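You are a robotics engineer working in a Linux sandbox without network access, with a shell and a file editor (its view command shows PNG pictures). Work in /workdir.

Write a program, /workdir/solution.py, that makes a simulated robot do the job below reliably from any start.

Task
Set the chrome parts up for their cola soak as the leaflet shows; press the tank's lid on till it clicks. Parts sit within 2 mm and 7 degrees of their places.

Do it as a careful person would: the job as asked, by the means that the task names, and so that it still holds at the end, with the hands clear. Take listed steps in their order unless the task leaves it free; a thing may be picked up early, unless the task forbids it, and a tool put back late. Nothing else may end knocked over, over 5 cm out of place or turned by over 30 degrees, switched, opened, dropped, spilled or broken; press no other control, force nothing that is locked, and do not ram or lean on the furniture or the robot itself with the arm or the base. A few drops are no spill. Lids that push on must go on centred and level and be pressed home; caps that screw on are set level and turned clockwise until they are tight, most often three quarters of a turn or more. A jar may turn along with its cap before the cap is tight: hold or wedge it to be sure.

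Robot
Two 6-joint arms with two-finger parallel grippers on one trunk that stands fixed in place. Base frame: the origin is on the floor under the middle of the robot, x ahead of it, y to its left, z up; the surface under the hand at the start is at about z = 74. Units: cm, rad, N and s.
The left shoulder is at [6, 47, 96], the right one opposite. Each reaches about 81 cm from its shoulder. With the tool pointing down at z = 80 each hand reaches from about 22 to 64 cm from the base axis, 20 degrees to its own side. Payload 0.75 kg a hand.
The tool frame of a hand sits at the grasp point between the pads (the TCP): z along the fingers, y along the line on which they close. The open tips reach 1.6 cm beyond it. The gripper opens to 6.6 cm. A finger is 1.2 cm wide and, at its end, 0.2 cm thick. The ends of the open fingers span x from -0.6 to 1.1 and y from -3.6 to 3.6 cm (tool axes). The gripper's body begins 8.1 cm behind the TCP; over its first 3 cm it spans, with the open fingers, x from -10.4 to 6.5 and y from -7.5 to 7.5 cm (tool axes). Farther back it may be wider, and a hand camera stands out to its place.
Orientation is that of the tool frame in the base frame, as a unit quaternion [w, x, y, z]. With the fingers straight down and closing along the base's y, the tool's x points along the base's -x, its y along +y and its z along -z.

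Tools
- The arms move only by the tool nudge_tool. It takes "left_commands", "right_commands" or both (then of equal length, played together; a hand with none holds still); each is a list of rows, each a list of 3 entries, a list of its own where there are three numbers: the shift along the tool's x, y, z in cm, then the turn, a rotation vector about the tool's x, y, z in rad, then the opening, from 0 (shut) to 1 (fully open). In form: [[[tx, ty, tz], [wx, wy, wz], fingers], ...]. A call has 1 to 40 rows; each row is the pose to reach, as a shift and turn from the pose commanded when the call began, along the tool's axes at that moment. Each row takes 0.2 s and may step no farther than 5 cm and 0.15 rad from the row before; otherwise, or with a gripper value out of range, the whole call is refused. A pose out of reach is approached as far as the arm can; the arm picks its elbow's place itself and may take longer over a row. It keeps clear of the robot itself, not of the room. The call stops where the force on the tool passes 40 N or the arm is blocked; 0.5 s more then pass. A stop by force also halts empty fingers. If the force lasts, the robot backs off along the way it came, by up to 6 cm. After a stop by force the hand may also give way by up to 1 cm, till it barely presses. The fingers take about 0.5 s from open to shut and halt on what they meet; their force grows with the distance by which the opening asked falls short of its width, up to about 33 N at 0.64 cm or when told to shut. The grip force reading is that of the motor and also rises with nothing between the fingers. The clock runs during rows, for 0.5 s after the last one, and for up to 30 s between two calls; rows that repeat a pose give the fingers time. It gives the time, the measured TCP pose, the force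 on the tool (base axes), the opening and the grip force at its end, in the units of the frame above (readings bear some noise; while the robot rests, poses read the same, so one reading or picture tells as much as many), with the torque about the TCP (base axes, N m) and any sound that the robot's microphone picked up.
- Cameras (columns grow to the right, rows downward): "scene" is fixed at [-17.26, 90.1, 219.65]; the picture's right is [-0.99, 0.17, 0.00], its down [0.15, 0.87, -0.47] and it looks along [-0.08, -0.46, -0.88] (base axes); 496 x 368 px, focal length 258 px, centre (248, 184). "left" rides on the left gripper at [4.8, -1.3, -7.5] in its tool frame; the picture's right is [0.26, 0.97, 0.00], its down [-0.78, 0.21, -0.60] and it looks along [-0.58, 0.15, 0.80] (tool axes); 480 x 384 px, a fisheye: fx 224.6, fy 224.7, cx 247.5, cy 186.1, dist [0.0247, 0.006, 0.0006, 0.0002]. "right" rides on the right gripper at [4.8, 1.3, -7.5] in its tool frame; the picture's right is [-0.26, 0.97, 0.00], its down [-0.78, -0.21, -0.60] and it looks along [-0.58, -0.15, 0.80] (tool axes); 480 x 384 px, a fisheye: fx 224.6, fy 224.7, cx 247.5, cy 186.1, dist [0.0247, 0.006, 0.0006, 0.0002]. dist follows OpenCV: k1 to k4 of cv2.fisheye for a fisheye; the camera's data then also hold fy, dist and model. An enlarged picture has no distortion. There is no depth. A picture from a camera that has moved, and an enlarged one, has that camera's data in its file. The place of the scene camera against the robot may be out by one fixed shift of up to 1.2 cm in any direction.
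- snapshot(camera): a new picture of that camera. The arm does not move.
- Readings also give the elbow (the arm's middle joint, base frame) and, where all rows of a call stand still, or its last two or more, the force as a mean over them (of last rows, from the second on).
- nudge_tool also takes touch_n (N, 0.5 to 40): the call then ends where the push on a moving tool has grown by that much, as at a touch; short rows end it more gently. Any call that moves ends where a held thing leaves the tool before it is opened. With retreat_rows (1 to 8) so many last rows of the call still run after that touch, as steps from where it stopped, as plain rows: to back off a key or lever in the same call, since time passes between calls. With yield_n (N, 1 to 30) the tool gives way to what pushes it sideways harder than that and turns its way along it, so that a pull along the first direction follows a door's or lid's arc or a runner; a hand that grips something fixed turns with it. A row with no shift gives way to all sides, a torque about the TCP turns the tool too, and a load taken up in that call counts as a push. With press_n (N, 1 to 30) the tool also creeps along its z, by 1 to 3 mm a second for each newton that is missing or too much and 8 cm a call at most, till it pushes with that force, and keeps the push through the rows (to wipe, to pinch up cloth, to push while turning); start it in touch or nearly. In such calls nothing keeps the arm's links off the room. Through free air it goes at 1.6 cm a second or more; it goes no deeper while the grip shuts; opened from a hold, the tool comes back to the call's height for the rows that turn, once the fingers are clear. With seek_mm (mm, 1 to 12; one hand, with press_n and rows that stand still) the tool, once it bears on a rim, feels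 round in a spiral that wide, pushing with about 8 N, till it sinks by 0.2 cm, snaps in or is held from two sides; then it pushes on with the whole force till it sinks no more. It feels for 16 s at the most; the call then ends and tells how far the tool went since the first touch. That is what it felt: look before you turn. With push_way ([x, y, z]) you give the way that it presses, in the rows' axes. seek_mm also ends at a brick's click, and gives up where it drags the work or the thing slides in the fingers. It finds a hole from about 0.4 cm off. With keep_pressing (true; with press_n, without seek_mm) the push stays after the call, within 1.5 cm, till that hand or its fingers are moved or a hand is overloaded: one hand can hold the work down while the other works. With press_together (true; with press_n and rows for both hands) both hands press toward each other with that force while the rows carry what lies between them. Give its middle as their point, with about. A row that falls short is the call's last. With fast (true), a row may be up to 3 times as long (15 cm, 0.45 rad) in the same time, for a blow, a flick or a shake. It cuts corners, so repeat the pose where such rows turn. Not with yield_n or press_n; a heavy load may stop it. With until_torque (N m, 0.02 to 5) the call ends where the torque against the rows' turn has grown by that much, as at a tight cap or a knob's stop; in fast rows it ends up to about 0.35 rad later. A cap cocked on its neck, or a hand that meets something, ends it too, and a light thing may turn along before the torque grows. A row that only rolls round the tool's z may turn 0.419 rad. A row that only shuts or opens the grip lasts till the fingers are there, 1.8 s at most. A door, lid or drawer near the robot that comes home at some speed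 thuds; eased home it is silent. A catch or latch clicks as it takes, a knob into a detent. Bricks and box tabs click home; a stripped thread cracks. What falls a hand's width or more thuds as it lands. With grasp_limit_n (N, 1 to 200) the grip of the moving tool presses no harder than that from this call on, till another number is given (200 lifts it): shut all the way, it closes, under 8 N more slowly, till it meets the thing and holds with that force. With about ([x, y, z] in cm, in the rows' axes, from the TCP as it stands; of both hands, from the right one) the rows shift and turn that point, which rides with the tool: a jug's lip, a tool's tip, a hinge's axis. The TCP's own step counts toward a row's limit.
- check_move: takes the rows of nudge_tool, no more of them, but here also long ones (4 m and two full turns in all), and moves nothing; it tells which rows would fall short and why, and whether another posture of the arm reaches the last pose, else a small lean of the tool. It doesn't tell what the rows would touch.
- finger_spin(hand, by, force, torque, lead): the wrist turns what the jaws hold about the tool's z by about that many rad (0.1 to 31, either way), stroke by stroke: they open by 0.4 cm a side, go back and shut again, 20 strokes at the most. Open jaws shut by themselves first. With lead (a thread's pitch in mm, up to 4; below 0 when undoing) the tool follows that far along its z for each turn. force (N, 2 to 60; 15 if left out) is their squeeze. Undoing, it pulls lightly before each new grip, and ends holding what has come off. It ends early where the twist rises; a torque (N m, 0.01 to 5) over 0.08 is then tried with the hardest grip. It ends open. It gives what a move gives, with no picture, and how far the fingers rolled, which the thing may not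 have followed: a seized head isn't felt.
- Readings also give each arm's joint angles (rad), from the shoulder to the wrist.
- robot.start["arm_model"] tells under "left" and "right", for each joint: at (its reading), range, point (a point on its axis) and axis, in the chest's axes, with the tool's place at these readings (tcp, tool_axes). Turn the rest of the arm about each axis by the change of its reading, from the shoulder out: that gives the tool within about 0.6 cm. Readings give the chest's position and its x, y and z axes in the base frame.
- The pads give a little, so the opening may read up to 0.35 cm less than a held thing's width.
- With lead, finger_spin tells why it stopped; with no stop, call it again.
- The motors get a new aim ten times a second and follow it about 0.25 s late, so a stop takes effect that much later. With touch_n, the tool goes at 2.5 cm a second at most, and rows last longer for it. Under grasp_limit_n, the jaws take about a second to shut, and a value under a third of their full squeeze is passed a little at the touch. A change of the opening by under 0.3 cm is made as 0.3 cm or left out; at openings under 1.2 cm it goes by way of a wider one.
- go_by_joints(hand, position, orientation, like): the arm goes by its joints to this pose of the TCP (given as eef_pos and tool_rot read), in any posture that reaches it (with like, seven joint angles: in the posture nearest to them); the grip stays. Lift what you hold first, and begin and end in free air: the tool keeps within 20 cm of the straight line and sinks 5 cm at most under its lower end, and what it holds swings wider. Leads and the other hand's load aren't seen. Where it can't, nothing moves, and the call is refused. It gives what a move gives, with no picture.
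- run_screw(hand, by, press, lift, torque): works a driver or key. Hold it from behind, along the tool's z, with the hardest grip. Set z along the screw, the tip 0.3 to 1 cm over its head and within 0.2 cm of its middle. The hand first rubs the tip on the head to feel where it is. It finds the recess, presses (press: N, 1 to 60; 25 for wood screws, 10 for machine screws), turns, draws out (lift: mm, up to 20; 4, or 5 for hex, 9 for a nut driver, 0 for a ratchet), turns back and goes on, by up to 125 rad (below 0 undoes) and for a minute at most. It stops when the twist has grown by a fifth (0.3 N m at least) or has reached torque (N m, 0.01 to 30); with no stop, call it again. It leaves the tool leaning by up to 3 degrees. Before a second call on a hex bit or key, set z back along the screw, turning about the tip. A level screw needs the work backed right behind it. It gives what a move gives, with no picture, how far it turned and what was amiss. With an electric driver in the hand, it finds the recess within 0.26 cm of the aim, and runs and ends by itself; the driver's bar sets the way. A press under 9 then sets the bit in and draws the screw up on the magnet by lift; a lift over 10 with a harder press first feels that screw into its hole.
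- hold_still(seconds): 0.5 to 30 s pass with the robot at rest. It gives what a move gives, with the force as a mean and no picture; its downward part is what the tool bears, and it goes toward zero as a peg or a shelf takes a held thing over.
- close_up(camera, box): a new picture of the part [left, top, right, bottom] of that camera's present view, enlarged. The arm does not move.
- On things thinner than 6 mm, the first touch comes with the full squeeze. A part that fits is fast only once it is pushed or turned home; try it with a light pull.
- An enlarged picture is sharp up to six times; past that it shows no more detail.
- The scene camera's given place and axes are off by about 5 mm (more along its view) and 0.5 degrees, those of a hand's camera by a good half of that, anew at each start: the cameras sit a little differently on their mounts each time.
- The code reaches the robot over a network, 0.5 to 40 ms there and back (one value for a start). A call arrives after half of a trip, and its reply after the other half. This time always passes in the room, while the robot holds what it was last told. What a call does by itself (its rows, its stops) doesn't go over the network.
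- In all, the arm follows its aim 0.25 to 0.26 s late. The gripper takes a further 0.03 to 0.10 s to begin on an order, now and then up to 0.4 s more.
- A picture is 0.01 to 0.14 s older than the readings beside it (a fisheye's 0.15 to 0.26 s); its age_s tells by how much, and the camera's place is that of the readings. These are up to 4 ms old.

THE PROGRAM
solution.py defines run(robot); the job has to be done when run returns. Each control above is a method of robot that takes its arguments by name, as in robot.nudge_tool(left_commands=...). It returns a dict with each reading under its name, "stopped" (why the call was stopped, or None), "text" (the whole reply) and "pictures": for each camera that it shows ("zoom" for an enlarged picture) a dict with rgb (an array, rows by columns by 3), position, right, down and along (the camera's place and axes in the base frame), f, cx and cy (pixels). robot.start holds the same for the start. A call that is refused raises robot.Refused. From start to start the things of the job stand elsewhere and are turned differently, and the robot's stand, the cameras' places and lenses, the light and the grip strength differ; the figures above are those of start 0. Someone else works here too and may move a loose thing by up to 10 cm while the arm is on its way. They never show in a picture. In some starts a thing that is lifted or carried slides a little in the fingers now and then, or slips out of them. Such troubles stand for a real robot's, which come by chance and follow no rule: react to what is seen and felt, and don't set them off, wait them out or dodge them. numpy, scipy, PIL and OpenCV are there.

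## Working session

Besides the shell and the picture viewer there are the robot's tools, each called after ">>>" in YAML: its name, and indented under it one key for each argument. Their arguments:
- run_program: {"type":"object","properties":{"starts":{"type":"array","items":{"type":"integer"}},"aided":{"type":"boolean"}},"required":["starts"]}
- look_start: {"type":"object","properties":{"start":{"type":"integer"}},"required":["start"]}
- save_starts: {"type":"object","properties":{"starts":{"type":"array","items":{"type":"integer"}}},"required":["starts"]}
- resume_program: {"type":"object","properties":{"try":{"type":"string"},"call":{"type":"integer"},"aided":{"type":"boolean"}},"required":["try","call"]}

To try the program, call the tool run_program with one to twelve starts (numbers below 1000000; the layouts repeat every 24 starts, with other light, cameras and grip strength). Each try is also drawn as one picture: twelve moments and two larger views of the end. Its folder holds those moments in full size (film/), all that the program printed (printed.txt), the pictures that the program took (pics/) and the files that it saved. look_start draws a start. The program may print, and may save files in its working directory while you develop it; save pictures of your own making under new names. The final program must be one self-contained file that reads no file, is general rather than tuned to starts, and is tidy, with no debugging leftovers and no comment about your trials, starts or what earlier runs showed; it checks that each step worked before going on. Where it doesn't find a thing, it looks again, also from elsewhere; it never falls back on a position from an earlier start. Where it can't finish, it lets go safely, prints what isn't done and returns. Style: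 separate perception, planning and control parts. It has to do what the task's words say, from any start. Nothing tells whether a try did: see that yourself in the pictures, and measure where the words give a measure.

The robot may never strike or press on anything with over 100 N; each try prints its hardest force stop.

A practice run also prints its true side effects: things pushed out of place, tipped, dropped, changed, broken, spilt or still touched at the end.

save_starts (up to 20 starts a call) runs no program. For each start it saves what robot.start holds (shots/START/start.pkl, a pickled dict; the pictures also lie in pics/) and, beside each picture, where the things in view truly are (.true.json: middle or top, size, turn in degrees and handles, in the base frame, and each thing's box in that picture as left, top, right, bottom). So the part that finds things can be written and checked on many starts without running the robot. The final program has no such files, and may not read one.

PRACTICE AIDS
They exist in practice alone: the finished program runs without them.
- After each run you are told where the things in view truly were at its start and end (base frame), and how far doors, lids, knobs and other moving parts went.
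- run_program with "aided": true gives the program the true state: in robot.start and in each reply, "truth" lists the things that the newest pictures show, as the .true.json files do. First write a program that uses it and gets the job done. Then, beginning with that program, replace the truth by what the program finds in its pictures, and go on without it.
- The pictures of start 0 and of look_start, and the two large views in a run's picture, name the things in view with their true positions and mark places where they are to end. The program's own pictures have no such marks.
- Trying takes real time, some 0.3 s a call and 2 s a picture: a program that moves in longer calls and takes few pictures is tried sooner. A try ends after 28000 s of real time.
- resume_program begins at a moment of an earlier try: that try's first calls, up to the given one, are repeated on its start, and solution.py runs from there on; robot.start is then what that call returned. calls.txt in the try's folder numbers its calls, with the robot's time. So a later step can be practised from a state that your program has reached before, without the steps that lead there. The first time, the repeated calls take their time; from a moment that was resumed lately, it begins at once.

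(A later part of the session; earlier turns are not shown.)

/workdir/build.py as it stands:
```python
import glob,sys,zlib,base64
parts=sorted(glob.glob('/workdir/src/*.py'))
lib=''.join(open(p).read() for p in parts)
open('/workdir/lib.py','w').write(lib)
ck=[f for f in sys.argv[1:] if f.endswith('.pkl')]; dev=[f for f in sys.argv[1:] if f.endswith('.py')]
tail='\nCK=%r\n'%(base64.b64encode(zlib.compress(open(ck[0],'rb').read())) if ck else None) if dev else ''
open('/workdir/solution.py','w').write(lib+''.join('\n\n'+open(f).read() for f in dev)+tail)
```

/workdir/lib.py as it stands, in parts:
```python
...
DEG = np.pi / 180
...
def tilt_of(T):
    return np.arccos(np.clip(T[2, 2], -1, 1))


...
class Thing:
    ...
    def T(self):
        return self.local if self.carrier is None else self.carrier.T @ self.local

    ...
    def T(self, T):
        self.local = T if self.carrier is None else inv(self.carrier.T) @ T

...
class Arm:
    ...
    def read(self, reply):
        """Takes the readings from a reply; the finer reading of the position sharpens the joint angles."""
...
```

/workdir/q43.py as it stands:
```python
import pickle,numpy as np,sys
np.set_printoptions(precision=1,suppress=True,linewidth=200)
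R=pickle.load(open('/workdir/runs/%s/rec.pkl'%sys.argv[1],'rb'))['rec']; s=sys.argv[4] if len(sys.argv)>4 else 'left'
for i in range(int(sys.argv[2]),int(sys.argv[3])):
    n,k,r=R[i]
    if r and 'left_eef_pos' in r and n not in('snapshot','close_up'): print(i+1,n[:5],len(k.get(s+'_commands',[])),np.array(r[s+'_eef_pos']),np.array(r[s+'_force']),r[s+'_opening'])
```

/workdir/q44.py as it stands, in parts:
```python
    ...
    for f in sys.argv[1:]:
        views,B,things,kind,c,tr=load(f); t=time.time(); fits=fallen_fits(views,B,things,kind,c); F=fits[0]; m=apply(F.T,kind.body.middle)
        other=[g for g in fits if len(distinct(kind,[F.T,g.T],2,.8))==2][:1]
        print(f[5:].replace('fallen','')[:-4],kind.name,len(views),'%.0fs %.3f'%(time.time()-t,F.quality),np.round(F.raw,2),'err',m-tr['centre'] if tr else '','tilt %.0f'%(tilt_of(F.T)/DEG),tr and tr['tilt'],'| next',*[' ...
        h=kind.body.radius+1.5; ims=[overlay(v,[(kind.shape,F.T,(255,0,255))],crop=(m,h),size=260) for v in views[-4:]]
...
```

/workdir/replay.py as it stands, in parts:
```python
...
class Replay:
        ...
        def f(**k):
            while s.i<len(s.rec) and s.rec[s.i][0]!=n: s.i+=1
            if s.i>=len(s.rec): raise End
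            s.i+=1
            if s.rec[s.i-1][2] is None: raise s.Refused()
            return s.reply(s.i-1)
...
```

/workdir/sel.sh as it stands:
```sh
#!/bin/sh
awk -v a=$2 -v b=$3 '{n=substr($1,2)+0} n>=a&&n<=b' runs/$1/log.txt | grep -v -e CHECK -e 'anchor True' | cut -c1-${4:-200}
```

View /workdir/runs/038_start100/film.png

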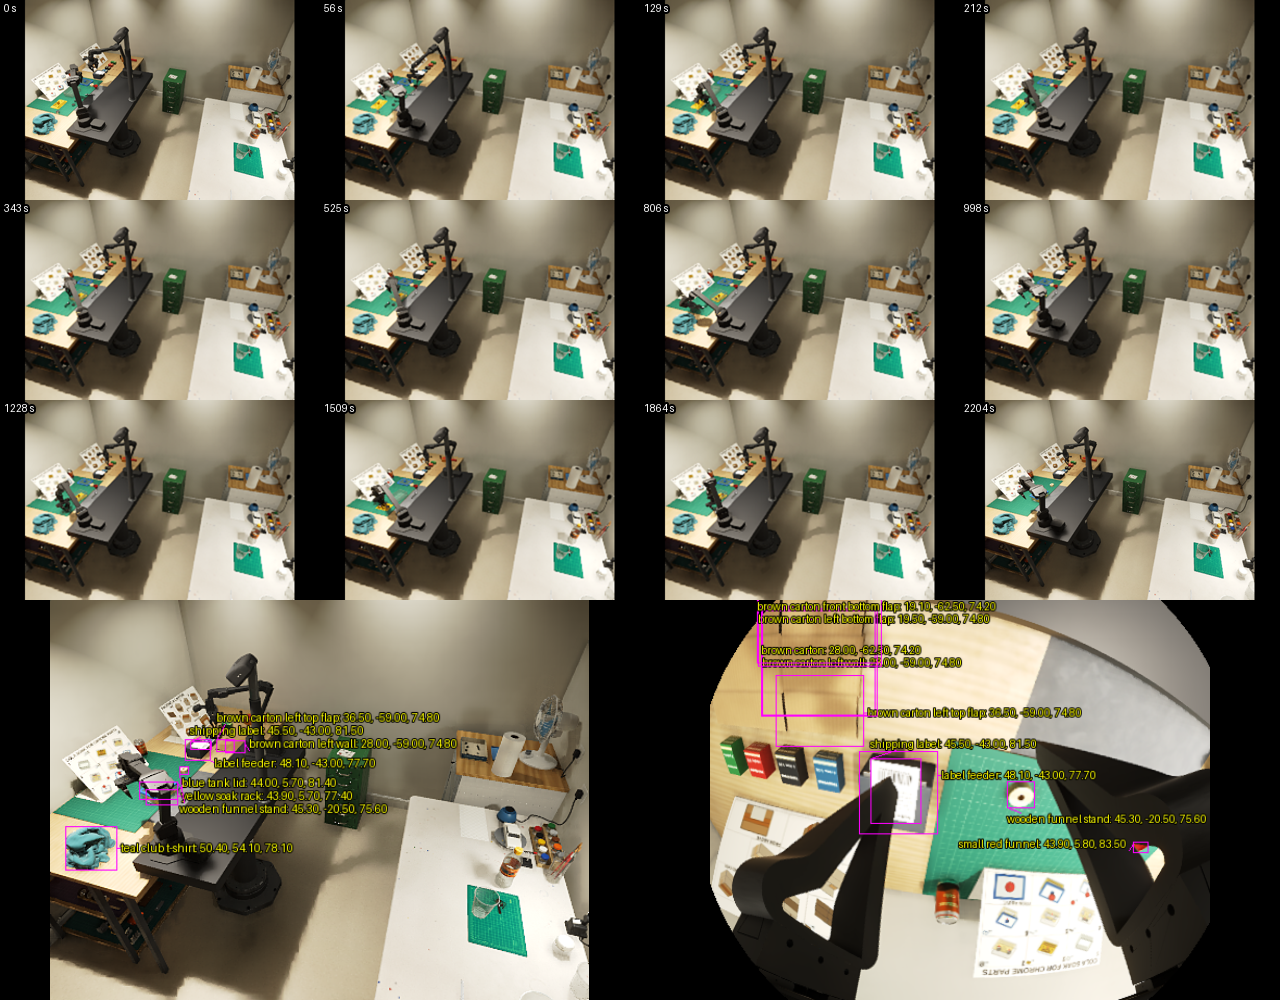

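```bash
cd /workdir && python3 build.py dev.py t_a.py t_f.py
```

```text
(no output)
```

>>> run_program:
  starts: [102,103,104,105]
  aided: true

```text
start 102: the program ran to its end; ended at 2775 s after 1778 calls; force stops 0; side effects: none; picture: runs/039_start102/film.png
truly, at the start (base frame, cm): yellow soak rack middle [59.3, 23.5, 76.9], turned -90.0 degrees; large chrome rim middle [42.9, 28.2, 75.5], turned -135.0 degrees; large chrome rim middle [46.9, 5.7, 75.5], turned -151.0 degrees; large chrome grille middle [31.4, -2.0, 75.5], turned -108.0 degrees; long chrome bumper middle [41.2, -4.9, 75.9], turned 149.0 degrees; small red funnel middle [37.1, -23.7, 76.5], turned -119.0 degrees; blue tank lid middle [59.8, -22.5, 76.0], turned -90.0 degrees; wooden funnel stand middle [45.3, -20.5, 75.6], turned -90.0 degrees; shipping label middle [45.5, -43.0, 81.5], turned -90.0 degrees
truly, at the end (base frame, cm): yellow soak rack middle [44.0, 5.6, 77.4], turned -100.0 degrees; large chrome rim middle [43.2, 1.0, 76.4], turned 44.0 degrees; large chrome rim middle [44.9, 10.2, 76.4], turned -68.0 degrees; large chrome grille middle [47.6, 4.9, 77.0], turned -100.0 degrees; long chrome bumper middle [40.5, 6.2, 76.8], turned 79.0 degrees; small red funnel middle [44.0, 5.6, 83.5], turned -151.0 degrees; blue tank lid middle [44.0, 5.6, 81.4], turned -100.0 degrees; shipping label middle [45.5, -43.0, 81.5], turned -90.0 degrees; label feeder middle [48.1, -43.0, 77.7], turned -90.0 degrees; brown carton left wall middle [28.0, -59.0, 74.8], turned to 2.0 degrees (shut 90.0, open 0.0); wooden funnel stand middle [45.3, -20.5, 75.6], turned -90.0 degrees; brown carton left bottom flap middle [19.5, -59.0, 74.8], turned to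 0.0 degrees (shut 90.0, open 0.0); brown carton left top flap middle [36.5, -59.0, 74.8], turned to 0.0 degrees (shut 90.0, open 0.0); teal club t-shirt middle [50.5, 54.1, 78.1], its own corners (two of the hem, then the upper outer ends) [[36.9, 58.5, 74.2], [50.5, 55.9, 74.1], [41.9, 46.4, 74.3], [43.5, 62.0, 74.1]], the middle of its top edge [64.4, 53.2, 74.9], 13% lying open; brown carton middle [28.0, -62.5, 74.2], turned -90.0 degrees; brown carton front bottom flap middle [19.1, -62.5, 74.2], turned to 0.0 degrees (shut 90.0, open 0.0)
truly, parts that move: brown carton left wall turns from 90 (shut) to 0 (open) degrees: 2 at the start, 2 to 2 on the way, 2 at the end; brown carton left bottom flap turns from 90 (shut) to 0 (open) degrees: 0 at the start, 0 to 0 on the way, 0 at the end; brown carton left top flap turns from 90 (shut) to 0 (open) degrees: 0 at the start, 0 to 0 on the way, 0 at the end; brown carton front bottom flap turns from 90 (shut) to 0 (open) degrees: 0 at the start, 0 to 0 on the way, 0 at the end; brown carton front top flap turns from 90 (shut) to 0 (open) degrees: 0 at the start, 0 to 0 on the way, 0 at the end
Trouble: the fingers stand at 0.0 cm and do not hold the ra
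Trouble: the fingers stand at 0.0 cm and do not hold the ri
Trouble: the fingers stand at 0.0 cm and do not hold the ri
Trouble: the fingers stand at 0.0 cm and do not hold the gr
Trouble: the fingers stand at 0.0 cm and do not hold the bu
Trouble: the fingers stand at 0.0 cm and do not hold the li
Trouble: the fingers stand at 0.0 cm and do not hold the fu

start 103: the program ran to its end; ended at 2844 s after 1598 calls; force stops 0; side effects: none; picture: runs/039_start103/film.png
truly, at the start (base frame, cm): yellow soak rack middle [59.3, 23.5, 76.9], turned -90.0 degrees; large chrome rim middle [49.7, 28.3, 75.5], turned 20.0 degrees; large chrome rim middle [62.8, 12.7, 75.5], turned 5.0 degrees; large chrome grille middle [30.2, 22.5, 75.5], turned -90.0 degrees; long chrome bumper middle [44.3, -8.9, 75.9], turned -166.0 degrees; small red funnel middle [38.3, 0.4, 77.1], turned -80.0 degrees; blue tank lid middle [58.5, -22.5, 76.0], turned 1.0 degrees; wooden funnel stand middle [45.3, -20.5, 75.6], turned -90.0 degrees; shipping label middle [45.5, -43.0, 81.5], turned -90.0 degrees; label feeder middle [48.1, -43.0, 77.7], turned -90.0 degrees; glass soak tank middle [57.8, 1.0, 77.7], turned -90.0 degrees; green project board middle [64.8, 1.0, 74.3], turned -90.0 degrees
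truly, at the end (base frame, cm): yellow soak rack middle [47.4, 7.9, 77.4], turned -78.0 degrees; large chrome rim middle [48.4, 3.3, 76.4], turned -148.0 degrees; large chrome rim middle [46.3, 12.5, 76.4], turned 107.0 degrees; large chrome grille middle [51.0, 8.6, 77.0], turned 102.0 degrees; long chrome bumper middle [39.6, 7.1, 78.5], turned -67.0 degrees; small red funnel middle [38.0, 2.4, 76.2], turned -96.0 degrees; blue tank lid middle [58.5, -22.5, 76.0], turned 1.0 degrees; shipping label middle [45.5, -43.0, 81.5], turned -90.0 degrees; label feeder middle [48.1, -43.0, 77.7], turned -90.0 degrees; brown carton left wall middle [28.0, -59.0, 74.8], turned to 2.0 degrees (shut 90.0, open 0.0); wooden funnel stand middle [45.3, -20.5, 75.6], turned -90.0 degrees; brown carton left bottom flap middle [19.5, -59.0, 74.8], turned to 0.0 degrees (shut 90.0, open 0.0); brown carton left top flap middle [36.5, -59.0, 74.8], turned to 0.0 degrees (shut 90.0, open 0.0); brown carton middle [28.0, -62.5, 74.2], turned -90.0 degrees; teal club t-shirt middle [50.5, 54.1, 78.1], its own corners (two of the hem, then the upper outer ends) [[36.9, 58.5, 74.2], [50.5, 55.9, 74.1], [41.9, 46.4, 74.3], [43.5, 62.0, 74.1]], the middle of its top edge [64.4, 53.2, 74.9], 13% lying open; brown carton front bottom flap middle [19.1, -62.5, 74.2], turned to 0.0 degrees (shut 90.0, open 0.0)
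truly, parts that move: brown carton left wall turns from 90 (shut) to 0 (open) degrees: 2 at the start, 2 to 2 on the way, 2 at the end; brown carton left bottom flap turns from 90 (shut) to 0 (open) degrees: 0 at the start, 0 to 0 on the way, 0 at the end; brown carton left top flap turns from 90 (shut) to 0 (open) degrees: 0 at the start, 0 to 0 on the way, 0 at the end; brown carton front bottom flap turns from 90 (shut) to 0 (open) degrees: 0 at the start, 0 to 0 on the way, 0 at the end; brown carton front top flap turns from 90 (shut) to 0 (open) degrees: 0 at the start, 0 to 0 on the way, 0 at the end
Trouble: the fingers stand at 0.0 cm and do not hold the ra
Trouble: the fingers stand at 0.0 cm and do not hold the ri
Trouble: the fingers stand at 0.0 cm and do not hold the ri
Trouble: the fingers stand at 0.0 cm and do not hold the gr
Trouble: the fingers stand at 0.0 cm and do not hold the bu
Trouble: the fingers stand at 0.0 cm and do not hold the bu
Trouble: the fingers stand at 0.0 cm and do not hold the bu
Trouble: the fingers stand at 0.0 cm and do not hold the bu
Not done: the bumper into the long slot
Not done: the lid onto the tank
Not done: the funnel into the lid's neck

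start 104: the program ran to its end; ended at 3467 s after 2125 calls; force stops 0; side effects: none; picture: runs/039_start104/film.png
truly, at the start (base frame, cm): yellow soak rack middle [35.4, 12.3, 76.7], turned 94.0 degrees; large chrome rim middle [40.0, 28.2, 75.5], turned 76.0 degrees; large chrome rim middle [61.5, 14.4, 75.5], turned 45.0 degrees; large chrome grille middle [43.2, -4.4, 76.1], turned -77.0 degrees; long chrome bumper middle [38.2, -10.9, 75.9], turned 104.0 degrees; small red funnel middle [36.8, -24.9, 76.5], turned 156.0 degrees; blue tank lid middle [61.0, -23.3, 76.0], turned 179.0 degrees; wooden funnel stand middle [45.3, -25.5, 75.6], turned -90.0 degrees; shipping label middle [45.5, -48.0, 81.5], turned -90.0 degrees; label feeder middle [48.1, -48.0, 77.7], turned -90.0 degrees; glass soak tank middle [57.8, -4.0, 77.7], turned -90.0 degrees; green project board middle [64.8, -4.0, 74.3], turned -90.0 degrees; cola can middle [81.8, -33.0, 80.7], turned -90.0 degrees
truly, at the end (base frame, cm): yellow soak rack middle [47.6, -6.4, 77.4], turned -75.0 degrees; large chrome rim middle [46.5, -1.9, 76.4], turned 75.0 degrees; large chrome rim middle [48.8, -11.0, 76.4], turned -149.0 degrees; large chrome grille middle [51.2, -5.5, 77.0], turned -75.0 degrees; long chrome bumper middle [44.2, -7.3, 76.8], turned -75.0 degrees; small red funnel middle [47.6, -6.6, 83.5], turned 40.0 degrees; blue tank lid middle [47.6, -6.5, 81.4], turned -76.0 degrees; shipping label middle [45.5, -48.0, 81.5], turned -90.0 degrees; wooden funnel stand middle [45.3, -25.5, 75.6], turned -90.0 degrees; label feeder middle [48.1, -48.0, 77.7], turned -90.0 degrees; teal club t-shirt middle [50.5, 49.1, 78.1], its own corners (two of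 the hem, then the upper outer ends) [[36.9, 53.5, 74.2], [50.5, 50.9, 74.1], [41.9, 41.4, 74.3], [43.5, 57.0, 74.1]], the middle of its top edge [64.4, 48.2, 74.9], 13% lying open; brown carton left wall middle [28.0, -64.0, 74.8], turned to 2.0 degrees (shut 90.0, open 0.0); brown carton left bottom flap middle [19.5, -64.0, 74.8], turned to 0.0 degrees (shut 90.0, open 0.0); brown carton left top flap middle [36.5, -64.0, 74.8], turned to 0.0 degrees (shut 90.0, open 0.0); brown carton middle [28.0, -67.5, 74.2], turned -90.0 degrees; brown carton front bottom flap middle [19.1, -67.5, 74.2], turned to 0.0 degrees (shut 90.0, open 0.0)
truly, parts that move: brown carton left wall turns from 90 (shut) to 0 (open) degrees: 2 at the start, 2 to 2 on the way, 2 at the end; brown carton left bottom flap turns from 90 (shut) to 0 (open) degrees: 0 at the start, 0 to 0 on the way, 0 at the end; brown carton left top flap turns from 90 (shut) to 0 (open) degrees: 0 at the start, 0 to 0 on the way, 0 at the end; brown carton front bottom flap turns from 90 (shut) to 0 (open) degrees: 0 at the start, 0 to 0 on the way, 0 at the end; brown carton front top flap turns from 90 (shut) to 0 (open) degrees: 0 at the start, 0 to 0 on the way, 0 at the end
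Trouble: the fingers stand at 0.0 cm and do not hold the ra
Trouble: the rim does not show where it should be
Trouble: the fingers stand at 0.0 cm and do not hold the ri
Trouble: the fingers stand at 0.0 cm and do not hold the ri
Trouble: the fingers stand at 0.0 cm and do not hold the gr
Trouble: the grille does not show where it should be
Trouble: the fingers stand at 0.0 cm and do not hold the gr
Trouble: the fingers stand at 0.0 cm and do not hold the bu
Trouble: the fingers stand at 0.0 cm and do not hold the li
Trouble: the fingers stand at 0.0 cm and do not hold the fu

start 105: the program ran to its end; ended at 3342 s after 2134 calls; force stops 0; side effects: none; picture: runs/039_start105/film.png
truly, at the start (base frame, cm): yellow soak rack middle [60.8, 25.1, 76.9], turned -115.0 degrees; large chrome rim middle [52.4, 41.7, 75.5], turned -89.0 degrees; large chrome rim middle [29.5, 13.4, 74.9], turned 142.0 degrees; large chrome grille middle [42.1, -2.9, 76.1], turned 172.0 degrees; long chrome bumper middle [34.7, -15.2, 74.7], turned -107.0 degrees; small red funnel middle [38.6, 6.9, 77.1], turned 81.0 degrees; blue tank lid middle [59.0, -15.4, 76.0], turned -108.0 degrees; wooden funnel stand middle [45.3, -15.5, 75.6], turned -90.0 degrees; glass soak tank middle [57.8, 6.0, 77.7], turned -90.0 degrees; shipping label middle [45.5, -38.0, 81.5], turned -90.0 degrees
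truly, at the end (base frame, cm): yellow soak rack middle [45.1, 4.6, 77.4], turned -101.0 degrees; large chrome rim middle [44.1, 0.0, 76.4], turned 45.0 degrees; large chrome rim middle [46.0, 9.2, 76.4], turned 63.0 degrees; large chrome grille middle [48.5, 3.9, 77.0], turned -101.0 degrees; long chrome bumper middle [41.5, 5.3, 76.8], turned 79.0 degrees; small red funnel middle [45.0, 4.6, 83.5], turned 78.0 degrees; blue tank lid middle [45.1, 4.6, 81.4], turned -102.0 degrees; shipping label middle [45.5, -38.0, 81.5], turned -90.0 degrees; label feeder middle [48.1, -38.0, 77.7], turned -90.0 degrees; brown carton left wall middle [28.0, -54.0, 74.8], turned to 2.0 degrees (shut 90.0, open 0.0); brown carton left bottom flap middle [19.5, -54.0, 74.8], turned to 0.0 degrees (shut 90.0, open 0.0); brown carton left top flap middle [36.5, -54.0, 74.8], turned to 0.0 degrees (shut 90.0, open 0.0); brown carton middle [28.0, -57.5, 74.2], turned -90.0 degrees; brown carton front bottom flap middle [19.1, -57.5, 74.2], turned to 0.0 degrees (shut 90.0, open 0.0); brown carton front top flap middle [36.9, -57.5, 74.2], turned to 0.0 degrees (shut 90.0, open 0.0); blue rim set box middle [48.0, -52.5, 75.5], turned -90.0 degrees
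truly, parts that move: brown carton left wall turns from 90 (shut) to 0 (open) degrees: 2 at the start, 2 to 2 on the way, 2 at the end; brown carton left bottom flap turns from 90 (shut) to 0 (open) degrees: 0 at the start, 0 to 0 on the way, 0 at the end; brown carton left top flap turns from 90 (shut) to 0 (open) degrees: 0 at the start, 0 to 0 on the way, 0 at the end; brown carton front bottom flap turns from 90 (shut) to 0 (open) degrees: 0 at the start, 0 to 0 on the way, 0 at the end; brown carton front top flap turns from 90 (shut) to 0 (open) degrees: 0 at the start, 0 to 0 on the way, 0 at the end; brown carton back wall turns from 90 (shut) to 0 (open) degrees: 178 at the start, 178 to 178 on the way, 178 at the end; brown carton back bottom flap turns from 90 (shut) to 0 (open) degrees: 0 at the start, 0 to 0 on the way, 0 at the end
Trouble: the funnel does not show where it should be
Trouble: the fingers stand at 0.0 cm and do not hold the ra
Trouble: the fingers stand at 0.0 cm and do not hold the ri
Trouble: the fingers stand at 0.0 cm and do not hold the ri
Trouble: the fingers stand at 0.0 cm and do not hold the gr
Trouble: no hand can bring the grille to its place
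Trouble: no hand can bring the grille to its place
Trouble: the fingers stand at 0.0 cm and do not hold the bu
Trouble: the fingers stand at 0.0 cm and do not hold the li
Trouble: the fingers stand at 0.0 cm and do not hold the fu
```

```bash
cd /workdir; for r in 103 105; do echo $r; grep -E "DROP|FALLEN|TROUBLE|rescue|make_room|move [a-z]* rack|STOP" runs/039_start$r/log.txt | sed 's/ centre.*//; s/ x \[.*z / z /' | cut -c1-170; done
```

```text
103
[113] DROP rack offset 7.5
[116] TROUBLE Trouble('the fingers stand at 0.0 cm and do not hold the rack')
[189] FALLEN rack 0.596 [50.3  13.23 83.12] z [-0. -0.  1.] [([50.5, 13.0, 83.1], 0)]
[207] FALLEN rack 0.575 [50.3  13.23 83.12] z [-0. -0.  1.] [([50.5, 13.0, 83.1], 0)]
[207] rescue rack
[207] move left rack 1.8 tilt 13
[310] DROP rim offset 4.0
[313] TROUBLE Trouble('the fingers stand at 0.0 cm and do not hold the rim')
[386] FALLEN rim 0.341 [47.96 10.22 77.19] z [0.76 0.65 0.04] [([48.0, 10.0, 77.2], 90), ([62.8, 12.7, 75.5], 0)]
[408] FALLEN rim 0.108 [ 46.05 -19.88  78.27] z [0.81 0.01 0.59] [([48.0, 10.0, 77.2], 90), ([62.8, 12.7, 75.5], 0)]
[425] FALLEN rim 0.369 [47.9  10.17 77.25] z [-0.78 -0.63  0.  ] [([48.0, 10.0, 77.2], 90), ([62.8, 12.7, 75.5], 0)]
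[425] rescue rim
[621] DROP rim offset 0.7
[624] TROUBLE Trouble('the fingers stand at 0.0 cm and do not hold the rim')
[696] FALLEN rim 0.252 [48.03  5.06 77.19] z [-0.11  0.52  0.85] [([48.2, 4.8, 77.2], 148), ([46.2, 12.5, 76.4], 0)]
[719] FALLEN rim 0.122 [ 46.06 -19.88  78.25] z [0.81 0.01 0.59] [([48.2, 4.8, 77.2], 148), ([46.2, 12.5, 76.4], 0)]
[736] FALLEN rim 0.331 [48.05  5.06 77.15] z [-0.1   0.51  0.85] [([48.2, 4.8, 77.2], 148), ([46.2, 12.5, 76.4], 0)]
[736] rescue rim
[928] DROP grille offset 0.9
[931] TROUBLE Trouble('the fingers stand at 0.0 cm and do not hold the grille')
[1004] FALLEN grille 0.322 [49.63  8.73 77.31] z [ 0.19 -0.03  0.98] [([49.6, 8.5, 77.3], 21)]
[1027] FALLEN grille 0.111 [ 46.05 -21.11  77.18] z [1.   0.02 0.04] [([49.6, 8.5, 77.3], 21)]
[1044] FALLEN grille 0.365 [49.54  8.71 77.31] z [ 0.29 -0.    0.96] [([49.6, 8.5, 77.3], 21)]
[1044] rescue grille
[1212] DROP bumper offset 5.3
[1215] TROUBLE Trouble('the fingers stand at 0.0 cm and do not hold the bumper')
[1294] FALLEN bumper 0.225 [39.74  7.04 79.37] z [ 0.01 -0.65 -0.76] [([39.6, 7.1, 78.5], 34)]
[1316] FALLEN bumper 0.060 [ 44.97 -19.53  79.85] z [ 0.34  0.82 -0.46] [([39.6, 7.1, 78.5], 34)]
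[1332] FALLEN bumper 0.145 [39.51  7.26 78.46] z [ 0.09 -0.69 -0.72] [([39.6, 7.1, 78.5], 34)]
[1332] rescue bumper
[1344] TROUBLE Trouble('the fingers stand at 0.0 cm and do not hold the bumper')
[1417] FALLEN bumper 0.231 [39.66  6.95 79.14] z [-0.02 -0.68 -0.73] [([39.6, 7.1, 78.5], 34)]
[1439] FALLEN bumper 0.091 [ 43.43 -19.95  80.87] z [-0.8  -0.01 -0.6 ] [([39.6, 7.1, 78.5], 34)]
[1455] FALLEN bumper 0.155 [38.76  7.28 78.98] z [-0.91 -0.41 -0.05] [([39.6, 7.1, 78.5], 34)]
[1455] rescue bumper
[1467] TROUBLE Trouble('the fingers stand at 0.0 cm and do not hold the bumper')
[1539] FALLEN bumper 0.240 [39.69  7.31 79.72] z [-0.06  0.57  0.82] [([39.6, 7.1, 78.5], 34)]
[1562] FALLEN bumper 0.093 [ 46.05 -21.01  77.24] z [-1.   -0.03  0.08] [([39.6, 7.1, 78.5], 34)]
[1579] FALLEN bumper 0.167 [39.37  7.53 79.23] z [0.01 0.7  0.71] [([39.6, 7.1, 78.5], 34)]
[1579] rescue bumper
[1592] TROUBLE Trouble('the fingers stand at 0.0 cm and do not hold the bumper')
105
[110] TROUBLE Trouble('the funnel does not show where it should be')
[231] DROP rack offset 6.6
[234] TROUBLE Trouble('the fingers stand at 0.0 cm and do not hold the rack')
[305] FALLEN rack 0.548 [48.25  9.6  83.13] z [-0.   -0.01  1.  ] [([48.5, 9.3, 83.1], 0)]
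[323] FALLEN rack 0.532 [48.26  9.6  83.14] z [ 0.   -0.01  1.  ] [([48.5, 9.3, 83.1], 0)]
[323] rescue rack
[323] move left rack 1.1 tilt 20
[431] DROP rim offset 4.0
[434] TROUBLE Trouble('the fingers stand at 0.0 cm and do not hold the rim')
[505] FALLEN rim 0.318 [41.69  9.67 77.01] z [0.15 0.04 0.99] [([52.4, 41.7, 75.5], 0), ([42.1, 9.4, 77.1], 0)]
[521] FALLEN rim 0.404 [41.87  9.7  77.13] z [-0.01  0.    1.  ] [([52.4, 41.7, 75.5], 0), ([42.1, 9.4, 77.1], 0)]
[521] rescue rim
[521] move left rack 1.0 tilt 13
[619] FALLEN rim 0.030 [39.37  2.07 76.27] z [-0.98  0.17  0.09] [([52.4, 41.7, 75.5], 0), ([51.9, 24.5, 76.6], 0)]
[639] FALLEN rim 0.438 [51.6  24.76 76.7 ] z [ 0. -0.  1.] [([52.4, 41.7, 75.5], 0), ([51.9, 24.5, 76.6], 0)]
[655] FALLEN rim 0.499 [51.63 24.74 76.62] z [-0.01  0.    1.  ] [([52.4, 41.7, 75.5], 0), ([51.9, 24.5, 76.6], 0)]
[655] rescue rim
[817] DROP rim offset 2.4
[820] TROUBLE Trouble('the fingers stand at 0.0 cm and do not hold the rim')
[891] FALLEN rim 0.384 [45.63  1.72 76.82] z [-0.25  0.03  0.97] [([45.9, 1.4, 76.8], 15), ([45.6, 9.0, 76.4], 0)]
[908] FALLEN rim 0.467 [45.63  1.71 76.83] z [-0.25  0.04  0.97] [([45.9, 1.4, 76.8], 15), ([45.6, 9.0, 76.4], 0)]
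[908] rescue rim
[1036] DROP grille offset 6.9
[1039] TROUBLE Trouble('the fingers stand at 0.0 cm and do not hold the grille')
[1105] make_room 
[1139] make_room 
[1139] TROUBLE Trouble('no hand can bring the grille to its place')
[1203] make_room 
[1203] TROUBLE Trouble('no hand can bring the grille to its place')
[1269] FALLEN grille 0.368 [47.7   8.78 78.36] z [-0.63  0.16  0.76] [([48.0, 8.4, 78.4], 135)]
[1285] FALLEN grille 0.380 [47.76  8.65 78.43] z [-0.67  0.25  0.7 ] [([48.0, 8.4, 78.4], 135)]
[1285] rescue grille
[1468] DROP bumper offset 4.1
[1471] TROUBLE Trouble('the fingers stand at 0.0 cm and do not hold the bumper')
[1727] DROP lid offset 8.4
[1730] TROUBLE Trouble('the fingers stand at 0.0 cm and do not hold the lid')
[1801] FALLEN lid 0.456 [50.94 -2.82 80.48] z [ 0.72 -0.2   0.66] [([51.2, -3.1, 80.4], 48)]
[1823] FALLEN lid 0.400 [50.96 -2.85 80.47] z [ 0.72 -0.2   0.66] [([51.2, -3.1, 80.4], 48)]
[1838] FALLEN lid 0.432 [50.95 -2.83 80.46] z [ 0.72 -0.2   0.66] [([51.2, -3.1, 80.4], 48)]
[1838] rescue lid
[1988] DROP funnel offset 1.5
[1991] TROUBLE Trouble('the fingers stand at 0.0 cm and do not hold the funnel')
[2062] FALLEN funnel 0.385 [42.1   7.93 82.67] z [-0.6   0.65  0.47] [([42.4, 7.6, 82.7], 62)]
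[2079] FALLEN funnel 0.375 [42.14  7.94 82.72] z [-0.59  0.65  0.47] [([42.4, 7.6, 82.7], 62)]
```

```bash
cd /workdir && for r in 102 104; do echo $r; grep -E "DROP|FALLEN|TROUBLE|rescue|make_room|move [a-z]* rack|STOP" runs/039_start$r/log.txt | grep -v "stand at 0.0" | sed 's/ centre.*//; s/ x \[.*z / z /' | cut -c1-150; done
```

```text
102
[182] DROP rack offset 8.7
[263] FALLEN rack 0.533 [49.06 10.9  83.16] z [0. 0. 1.] [([49.7, 10.9, 83.1], 0)]
[279] FALLEN rack 0.533 [49.07 10.91 83.14] z [ 0. -0.  1.] [([49.7, 10.9, 83.1], 0)]
[279] rescue rack
[279] move left rack 1.1 tilt 13
[386] DROP rim offset 2.0
[461] FALLEN rim 0.290 [44.55  8.07 77.18] z [0.63 0.77 0.02] [([45.1, 8.0, 77.2], 90), ([47.8, 19.8, 75.5], 0)]
[484] FALLEN rim 0.121 [ 44.56 -20.44  78.58] z [0.77 0.   0.64] [([45.1, 8.0, 77.2], 90), ([47.8, 19.8, 75.5], 0)]
[501] FALLEN rim 0.383 [44.55  8.04 77.17] z [0.63 0.77 0.01] [([45.1, 8.0, 77.2], 90), ([47.8, 19.8, 75.5], 0)]
[501] rescue rim
[662] DROP rim offset 0.7
[737] FALLEN rim 0.387 [44.32  1.36 77.11] z [0.25 0.39 0.89] [([44.9, 1.3, 77.1], 28), ([45.7, 9.1, 76.4], 0)]
[753] FALLEN rim 0.430 [44.31  1.36 77.08] z [0.26 0.38 0.89] [([44.9, 1.3, 77.1], 28), ([45.7, 9.1, 76.4], 0)]
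[753] rescue rim
[880] DROP grille offset 1.3
[955] FALLEN grille 0.321 [45.92  4.17 77.67] z [-0.49  0.09  0.87] [([46.6, 4.1, 77.5], 30)]
[971] FALLEN grille 0.334 [45.94  4.15 77.58] z [-0.49  0.09  0.87] [([46.6, 4.1, 77.5], 30)]
[971] rescue grille
[1102] DROP bumper offset 4.8
[1401] DROP lid offset 7.8
[1476] FALLEN lid 0.487 [47.89 -2.2  81.67] z [ 0.09 -0.1   0.99] [([48.5, -2.2, 81.7], 7)]
[1492] FALLEN lid 0.496 [47.88 -2.21 81.68] z [ 0.09 -0.1   0.99] [([48.5, -2.2, 81.7], 7)]
[1492] rescue lid
[1609] DROP funnel offset 0.3
[1685] FALLEN funnel 0.264 [42.58  5.86 85.  ] z [-0.17  0.68  0.72] [([43.4, 6.3, 84.6], 27)]
[1708] FALLEN funnel 0.370 [42.89  6.37 84.66] z [-0.31  0.37  0.88] [([43.4, 6.3, 84.6], 27)]
[1725] FALLEN funnel 0.289 [43.12  6.49 84.91] z [-0.42  0.34  0.84] [([43.4, 6.3, 84.6], 27)]
104
[175] DROP rack offset 8.7
[250] FALLEN rack 0.443 [40.35  0.27 83.11] z [-0. -0.  1.] [([40.4, 0.2, 83.1], 0)]
[272] FALLEN rack 0.324 [40.41  0.28 83.09] z [ 0.01 -0.01  1.  ] [([40.4, 0.2, 83.1], 0)]
[289] FALLEN rack 0.437 [40.38  0.28 83.11] z [ 0. -0.  1.] [([40.4, 0.2, 83.1], 0)]
[289] rescue rack
[289] move left rack 1.9 tilt 13
[418] TROUBLE Trouble('the rim does not show where it should be')
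[502] DROP rim offset 2.1
[577] FALLEN rim 0.355 [42.6  -0.99 77.36] z [-0.16  0.32  0.93] [([42.6, -1.1, 77.4], 22), ([61.5, 14.4, 75.5], 0)]
[594] FALLEN rim 0.333 [42.59 -0.97 77.38] z [-0.15  0.31  0.94] [([42.6, -1.1, 77.4], 22), ([61.5, 14.4, 75.5], 0)]
[594] rescue rim
[757] DROP rim offset 1.1
[837] FALLEN rim 0.324 [44.67 -9.99 77.18] z [-0.31  0.41  0.86] [([44.0, -2.1, 76.4], 0), ([44.7, -10.1, 77.1], 30)]
[853] FALLEN rim 0.425 [44.64 -9.99 77.15] z [-0.29  0.41  0.87] [([44.0, -2.1, 76.4], 0), ([44.7, -10.1, 77.1], 30)]
[853] rescue rim
[979] DROP grille offset 5.0
[1059] FALLEN grille 0.234 [47.58 -9.37 77.58] z [-0.29 -0.06  0.96] [([47.6, -9.5, 77.6], 18)]
[1080] FALLEN grille 0.093 [ 45.95 -26.18  77.21] z [1.   0.04 0.04] [([47.6, -9.5, 77.6], 18)]
[1096] FALLEN grille 0.265 [47.57 -9.37 77.59] z [-0.29 -0.07  0.96] [([47.6, -9.5, 77.6], 18)]
[1096] rescue grille
[1198] TROUBLE Trouble('the grille does not show where it should be')
[1349] FALLEN grille 0.116 [48.49 -5.95 77.16] z [-0.39 -0.07  0.92] [([48.3, -6.1, 77.1], 15)]
[1370] FALLEN grille 0.101 [ 45.19 -26.88  78.44] z [0.79 0.01 0.61] [([48.3, -6.1, 77.1], 15)]
[1387] FALLEN grille 0.193 [48.3  -5.98 77.09] z [-0.26 -0.05  0.97] [([48.3, -6.1, 77.1], 15)]
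[1387] rescue grille
[1509] DROP bumper offset 4.5
[1578] make_room 
[1726] DROP lid offset 7.0
[1801] FALLEN lid 0.449 [ 52.9  -11.87  81.7 ] z [ 0.1  -0.06  0.99] [([52.9, -12.0, 81.7], 7)]
[1823] FALLEN lid 0.467 [ 52.87 -11.86  81.71] z [ 0.1  -0.05  0.99] [([52.9, -12.0, 81.7], 7)]
[1839] FALLEN lid 0.444 [ 52.88 -11.87  81.71] z [ 0.1  -0.06  0.99] [([52.9, -12.0, 81.7], 7)]
[1839] rescue lid
[1956] DROP funnel offset 6.9
[2031] FALLEN funnel 0.458 [ 45.31 -12.58  83.6 ] z [-0.  0.  1.] [([45.3, -12.6, 83.6], 0)]
[2053] FALLEN funnel 0.311 [ 45.28 -12.5   83.69] z [-0.01  0.01  1.  ] [([45.3, -12.6, 83.6], 0)]
[2070] FALLEN funnel 0.491 [ 45.3  -12.53  83.64] z [-0.  0.  1.] [([45.3, -12.6, 83.6], 0)]
```

```bash
cd /workdir && ./sel.sh 039_start104 1150 1280 230 | grep -v -e settle -e "^\[[0-9]*\] anchor" | tail -42; echo; ./sel.sh 039_start105 1085 1140 330 | grep -E "STOCK|fit|move|drag|pick" | head
```

```text
[1173] fit grille held q0.51 seen 30 (0.6 0.0 0.3 mm; 0.2 -0.8 -1.0 deg)
[1173] fit grille held q0.51 seen 30 (0.6 0.1 0.5 mm; 0.3 -0.8 -1.0 deg)
[1173] fit grille held q0.51 seen 30 (0.6 0.1 0.5 mm; 0.5 -0.8 -1.0 deg)
[1173] fit rack q0.45 seen 87 (0.0 0.0 0.6 mm; 0.3 -0.3 0.1 deg)
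[1179] sunk 0.03 -0.2 -0.2 8.6 | -0.1 -1.3 5.2 | -0.5 -0.2 2.3 | -0.0 0.1 0.4 | -0.0 0.2 0.4 | 0.3 0.1 0.3 p2.6 F5
[1182] fit grille held q0.49 seen 26 (0.1 0.0 0.1 mm; -0.0 0.3 -0.8 deg)
[1182] fit grille held q0.50 seen 26 (0.1 0.0 0.2 mm; 0.0 0.4 -0.8 deg)
[1182] fit grille held q0.50 seen 26 (0.1 0.1 0.2 mm; 0.2 0.4 -0.8 deg)
[1182] fit rack q0.41 seen 85 (-0.9 -1.2 0.6 mm; 0.1 -0.3 0.4 deg)
[1182] height grille 0.09 (-0.6 0.4 0.5 mm; -0.6 2.4 -0.2 deg)
[1182] release right grille rack
[1187] STATE ack(0.18 -0.02 0.56 1/0) rim(-4.68 0.01 0.39 -15/1) rim(4.70 -0.02 0.41 180/1) lle(0.00 3.60 0.40 0/0)
[1187] check_load
[1198] fit tank q0.66 seen 185 (2.4 -0.5 0.0 mm; 0.0 -0.0 1.2 deg)
[1198] fit rack q0.46 seen 316 (-0.1 -0.2 0.2 mm; 0.2 -0.2 -0.0 deg)
[1198] fit rim q0.54 seen 48 (0.2 -0.2 -0.1 mm; 0.2 -0.4 -0.0 deg)
[1198] fit rim q0.56 seen 48 (0.6 -0.1 -0.1 mm; 0.7 -1.6 -0.0 deg)
[1198] fit rim q0.62 seen 47 (0.0 0.1 0.2 mm; -0.4 -0.2 -0.0 deg)
[1198] fit rim q0.62 seen 47 (0.0 0.1 0.2 mm; -0.6 -0.2 -0.0 deg)
[1198] fit grille q0.12 seen 54 (-0.3 -0.3 -0.0 mm; 0.0 0.0 -0.0 deg)
[1198] fit grille q0.13 seen 54 (-0.2 -0.6 -0.4 mm; 0.2 0.1 0.0 deg)
[1198] TROUBLE Trouble('the grille does not show where it should be')
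[1198] take_stock
[1248] fit grille q0.16 seen 34 (-0.1 0.4 -0.0 mm; 0.0 0.0 0.2 deg)
[1254] fit bumper q0.21 seen 47 (-0.1 0.4 -0.0 mm; -0.0 0.2 -0.1 deg)
[1254] STOCK lid(61.0 -23.2 76.0 179/0) nel(36.9 -24.6 76.5 -0/7) ank(45.0 -6.5 77.7 -79/0) and(45.3 -25.4 75.6 -1/0) ack(45.0 -6.7 77.5 -78/1) rim(44.1 -2.2 76.5 -93/1) rim(46.0 -11.3 76.5 102/1) lle(23.5 22.7 75.5 0/0) per(33.0 
[1254] STATE ack(0.20 -0.03 0.58 1/1) rim(-4.67 0.01 0.39 -15/0) rim(4.69 0.01 0.42 180/0)
[1254] check_load
[1265] fit tank q0.64 seen 185 (-0.1 -0.2 -0.9 mm; -0.1 0.2 0.2 deg)
[1265] fit rack q0.42 seen 359 (-0.0 -0.1 -0.1 mm; -0.0 0.1 -0.1 deg)
[1265] fit rim q0.54 seen 48 (0.2 -0.2 -0.0 mm; 0.1 -0.4 -0.0 deg)
[1265] fit rim q0.54 seen 48 (0.5 -0.1 -0.1 mm; 0.6 -1.5 -0.0 deg)
[1265] fit rim q0.62 seen 47 (0.1 0.1 0.2 mm; -0.4 -0.2 -0.0 deg)
[1265] fit rim q0.63 seen 47 (0.1 0.1 0.2 mm; -0.6 -0.2 -0.0 deg)
[1265] height rim 0.01 (0.2 -0.2 -0.0 mm; 0.1 -0.4 -0.0 deg)
[1265] height rim 0.03 (0.1 0.1 0.2 mm; -0.4 -0.2 -0.0 deg)
[1265] STATE ack(0.20 -0.04 0.57 1/0) rim(-4.68 0.01 0.40 -15/0) rim(4.69 0.01 0.42 180/0)
[1265] move left grille 1.3 tilt 13
[1265] pick left grille 1.3 tilt 13
[1270] fit grille q0.15 seen 42 (0.1 -0.4 -0.0 mm; 0.8 0.0 0.1 deg)
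[1270] fit grille q0.16 seen 42 (-0.1 -0.3 -0.0 mm; 1.0 0.0 0.0 deg)
[1276] TROUBLE Trouble('the fingers stand at 0.0 cm and do not hold the grille')

[1094] fit grille q0.14 seen 49 (2.5 -1.3 1.0 mm; -1.0 -4.2 0.5 deg)
[1094] STOCK lid(58.7 -15.1 76.0 72/0) ank(44.6 4.7 77.7 -100/0) and(45.0 -15.2 75.6 -0/0) per(34.5 -14.9 74.6 -107/92) nel(41.0 27.9 76.3 -3/63) ack(44.6 4.7 77.5 -99/0) rim(45.4 9.4 76.5 -114/0) rim(43.9 0.1 76.5 -84/0) lle(37.6 -15.5 75.0 -107/109)
[1105] fit tank q0.72 seen 192 (0.3 -0.1 -0.9 mm; 0.1 0.0 0.0 deg)
[1105] fit rack q0.40 seen 402 (-0.2 0.0 0.0 mm; -0.2 0.1 0.0 deg)
[1105] fit rim q0.52 seen 48 (0.0 0.3 -0.1 mm; -0.3 -0.1 0.0 deg)
[1105] fit rim q0.52 seen 48 (0.1 0.3 -0.2 mm; -0.3 -0.3 0.0 deg)
[1105] fit rim q0.60 seen 46 (0.2 -0.3 -0.1 mm; -0.3 -0.2 0.0 deg)
[1105] fit rim q0.61 seen 46 (0.3 -0.4 -0.1 mm; -0.6 -0.4 0.0 deg)
[1105] move right bumper 5.1 tilt 7
[1105] pick right bumper 5.1 tilt 7
```

```bash
cd /workdir && sed -i 's/fits=fallen_fits(views,B,things,kind,c); F=fits\[0\]/F=fallen_fit(views,B,things,kind,c)/; /other=\[g for g/d' q44.py && python3 - <<'EOF'
s=open('/workdir/q44.py').read()
i=s.index("        print(f[5:]"); j=s.index("\n",i)
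s=s[:i]+"        print(f[5:].replace('fallen','')[:-4],kind.name,len(views),'%.0fs %.3f'%(time.time()-t,F.quality),'err',m-tr['centre'] if tr else '','x',F.T[:3,0],'tilt %.0f'%(tilt_of(F.T)/DEG),tr and (tr['tilt'],tr.get('turn')))"+s[j:]
open('/workdir/q44.py','w').write(s)
EOF
python3 q44.py runs/039_start103/fallen{1294,1332,1455,1579}.pkl
```

```text
039_start103/1294 bumper 4 11s 0.225 err [ 0.14 -0.06  0.87] x [ 0.35 -0.71  0.61] tilt 139 (34, None)
039_start103/1332 bumper 7 19s 0.145 err [-0.09  0.16 -0.04] x [-0.34  0.66 -0.67] tilt 136 (34, None)
039_start103/1455 bumper 7 18s 0.155 err [-0.84  0.18  0.48] x [ 0.31 -0.76  0.57] tilt 93 (34, None)
039_start103/1579 bumper 7 18s 0.167 err [-0.23  0.43  0.73] x [ 0.3  -0.68  0.67] tilt 45 (34, None)
```

View /workdir/v/a.jpg

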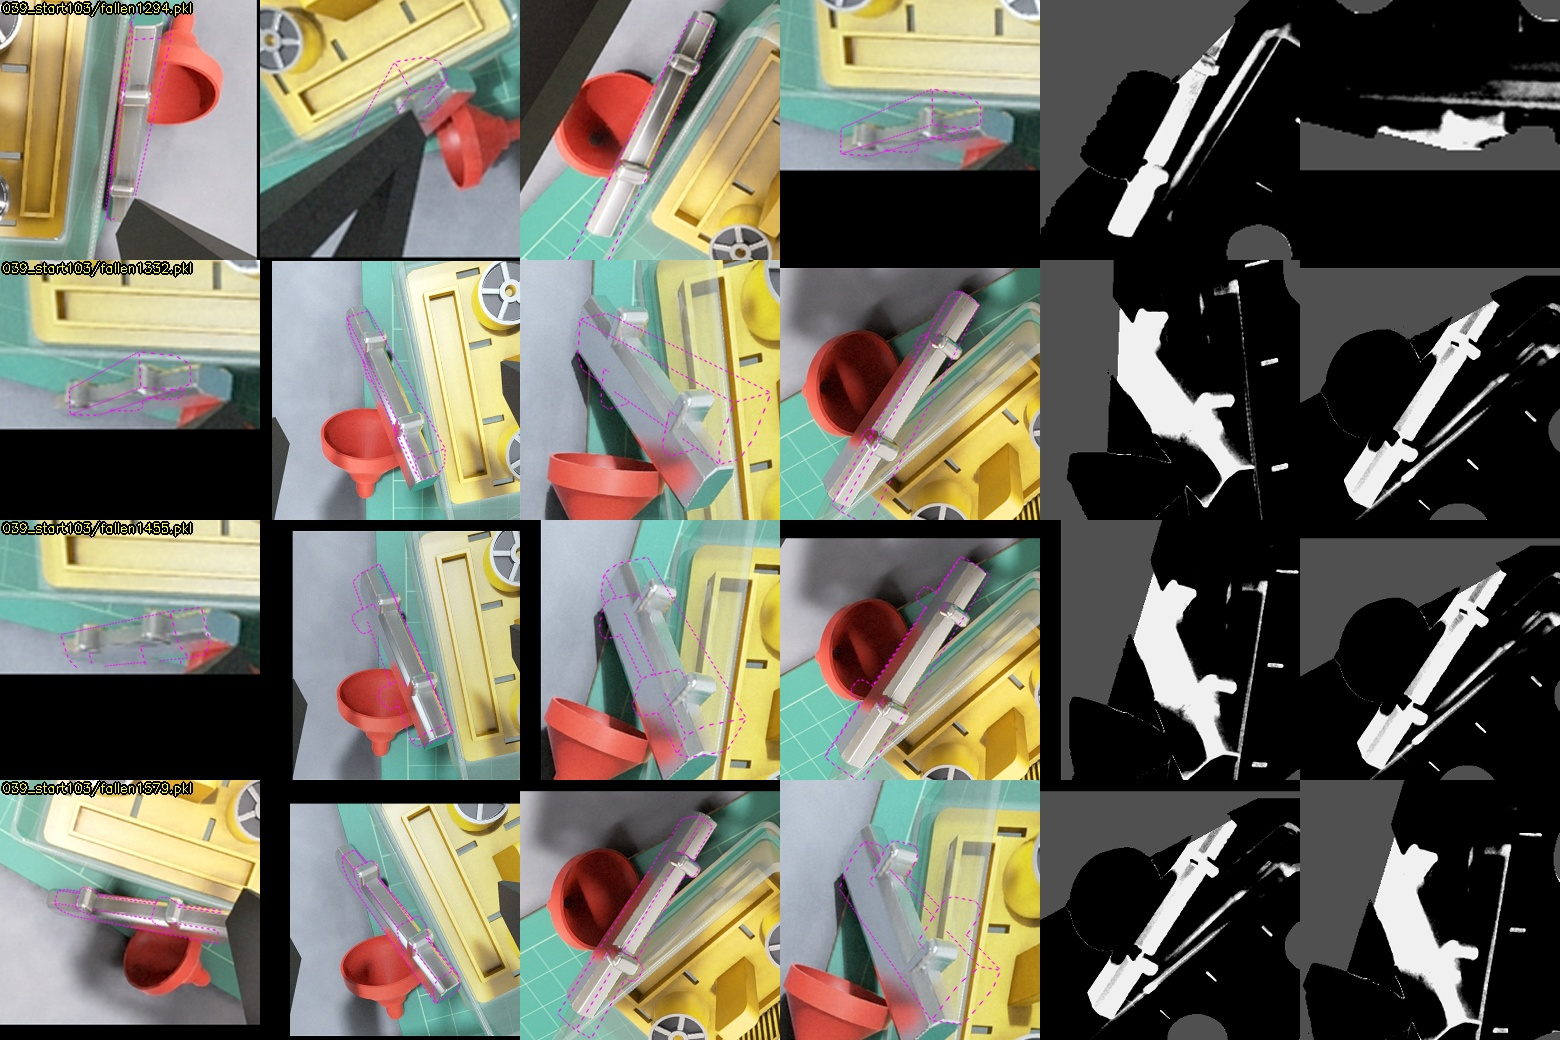

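```bash
cd /workdir && cat q37.py; ./sel.sh 039_start104 1100 1190 200 | grep -E "pick|insert|release|height|pushed|sunk"; python3 q43.py runs/039_start104 1182 1188 right 2>&1 | tail -8
```

```text
from replay import *
import sys
# last check_load zooms of runs
ims=[]
for d in sys.argv[1:]:
    R=Replay(d); L=open(d+'/log.txt').read().split('\n')
    n=[int(l[1:l.index(']')]) for l in L if l.endswith('] check_load')][-1]
    z=[i for i in range(n,n+14) if R.rec[i][0]=='close_up'][:2]
    if not z: z=[i for i in range(n,n+14) if R.rec[i][0]=='snapshot'][:2]
    row=[]
    for i in z:
        im=cv2.imread(R.pic[i]); im=cv2.resize(im,(400,400)); cv2.putText(im,d[9:],(3,16),0,.55,(0,255,255),2); row.append(im)
    row+=[0*row[0]]*(2-len(row)); ims.append(np.hstack(row))
ims+=[0*ims[0]]*(len(ims)%2)
cv2.imwrite('v/a.jpg',np.vstack([np.hstack(ims[i:i+2]) for i in range(0,len(ims),2)]))
[1122] sunk 0.06 1.6 0.6 4.4 | 1.7 0.1 4.3 p2.6 F0 | -0.4 -0.4 2.4 p5.2 F1 | -0.3 -0.5 0.6 p3.2 F4 | -0.2 -0.4 0.6 p1.2 F4
[1122] release right grille
[1146] height rim 0.01 (0.1 -0.1 -0.1 mm; 0.2 -0.5 -0.0 deg)
[1146] height rim 0.03 (-0.2 -0.0 0.1 mm; -0.4 -0.2 -0.0 deg)
[1146] pick right grille 0.6 tilt 13
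[1158] insert right grille grille 
[1179] sunk 0.03 -0.2 -0.2 8.6 | -0.1 -1.3 5.2 | -0.5 -0.2 2.3 | -0.0 0.1 0.4 | -0.0 0.2 0.4 | 0.3 0.1 0.3 p2.6 F5
[1182] height grille 0.09 (-0.6 0.4 0.5 mm; -0.6 2.4 -0.2 deg)
[1182] release right grille rack
Traceback (most recent call last):
  File "/workdir/q43.py", line 3, in <module>
    R=pickle.load(open('/workdir/runs/%s/rec.pkl'%sys.argv[1],'rb'))['rec']; s=sys.argv[4] if len(sys.argv)>4 else 'left'
                  ~~~~^^^^^^^^^^^^^^^^^^^^^^^^^^^^^^^^^^^^^^^^^^^^^
FileNotFoundError: [Errno 2] No such file or directory: '/workdir/runs/runs/039_start104/rec.pkl'
```

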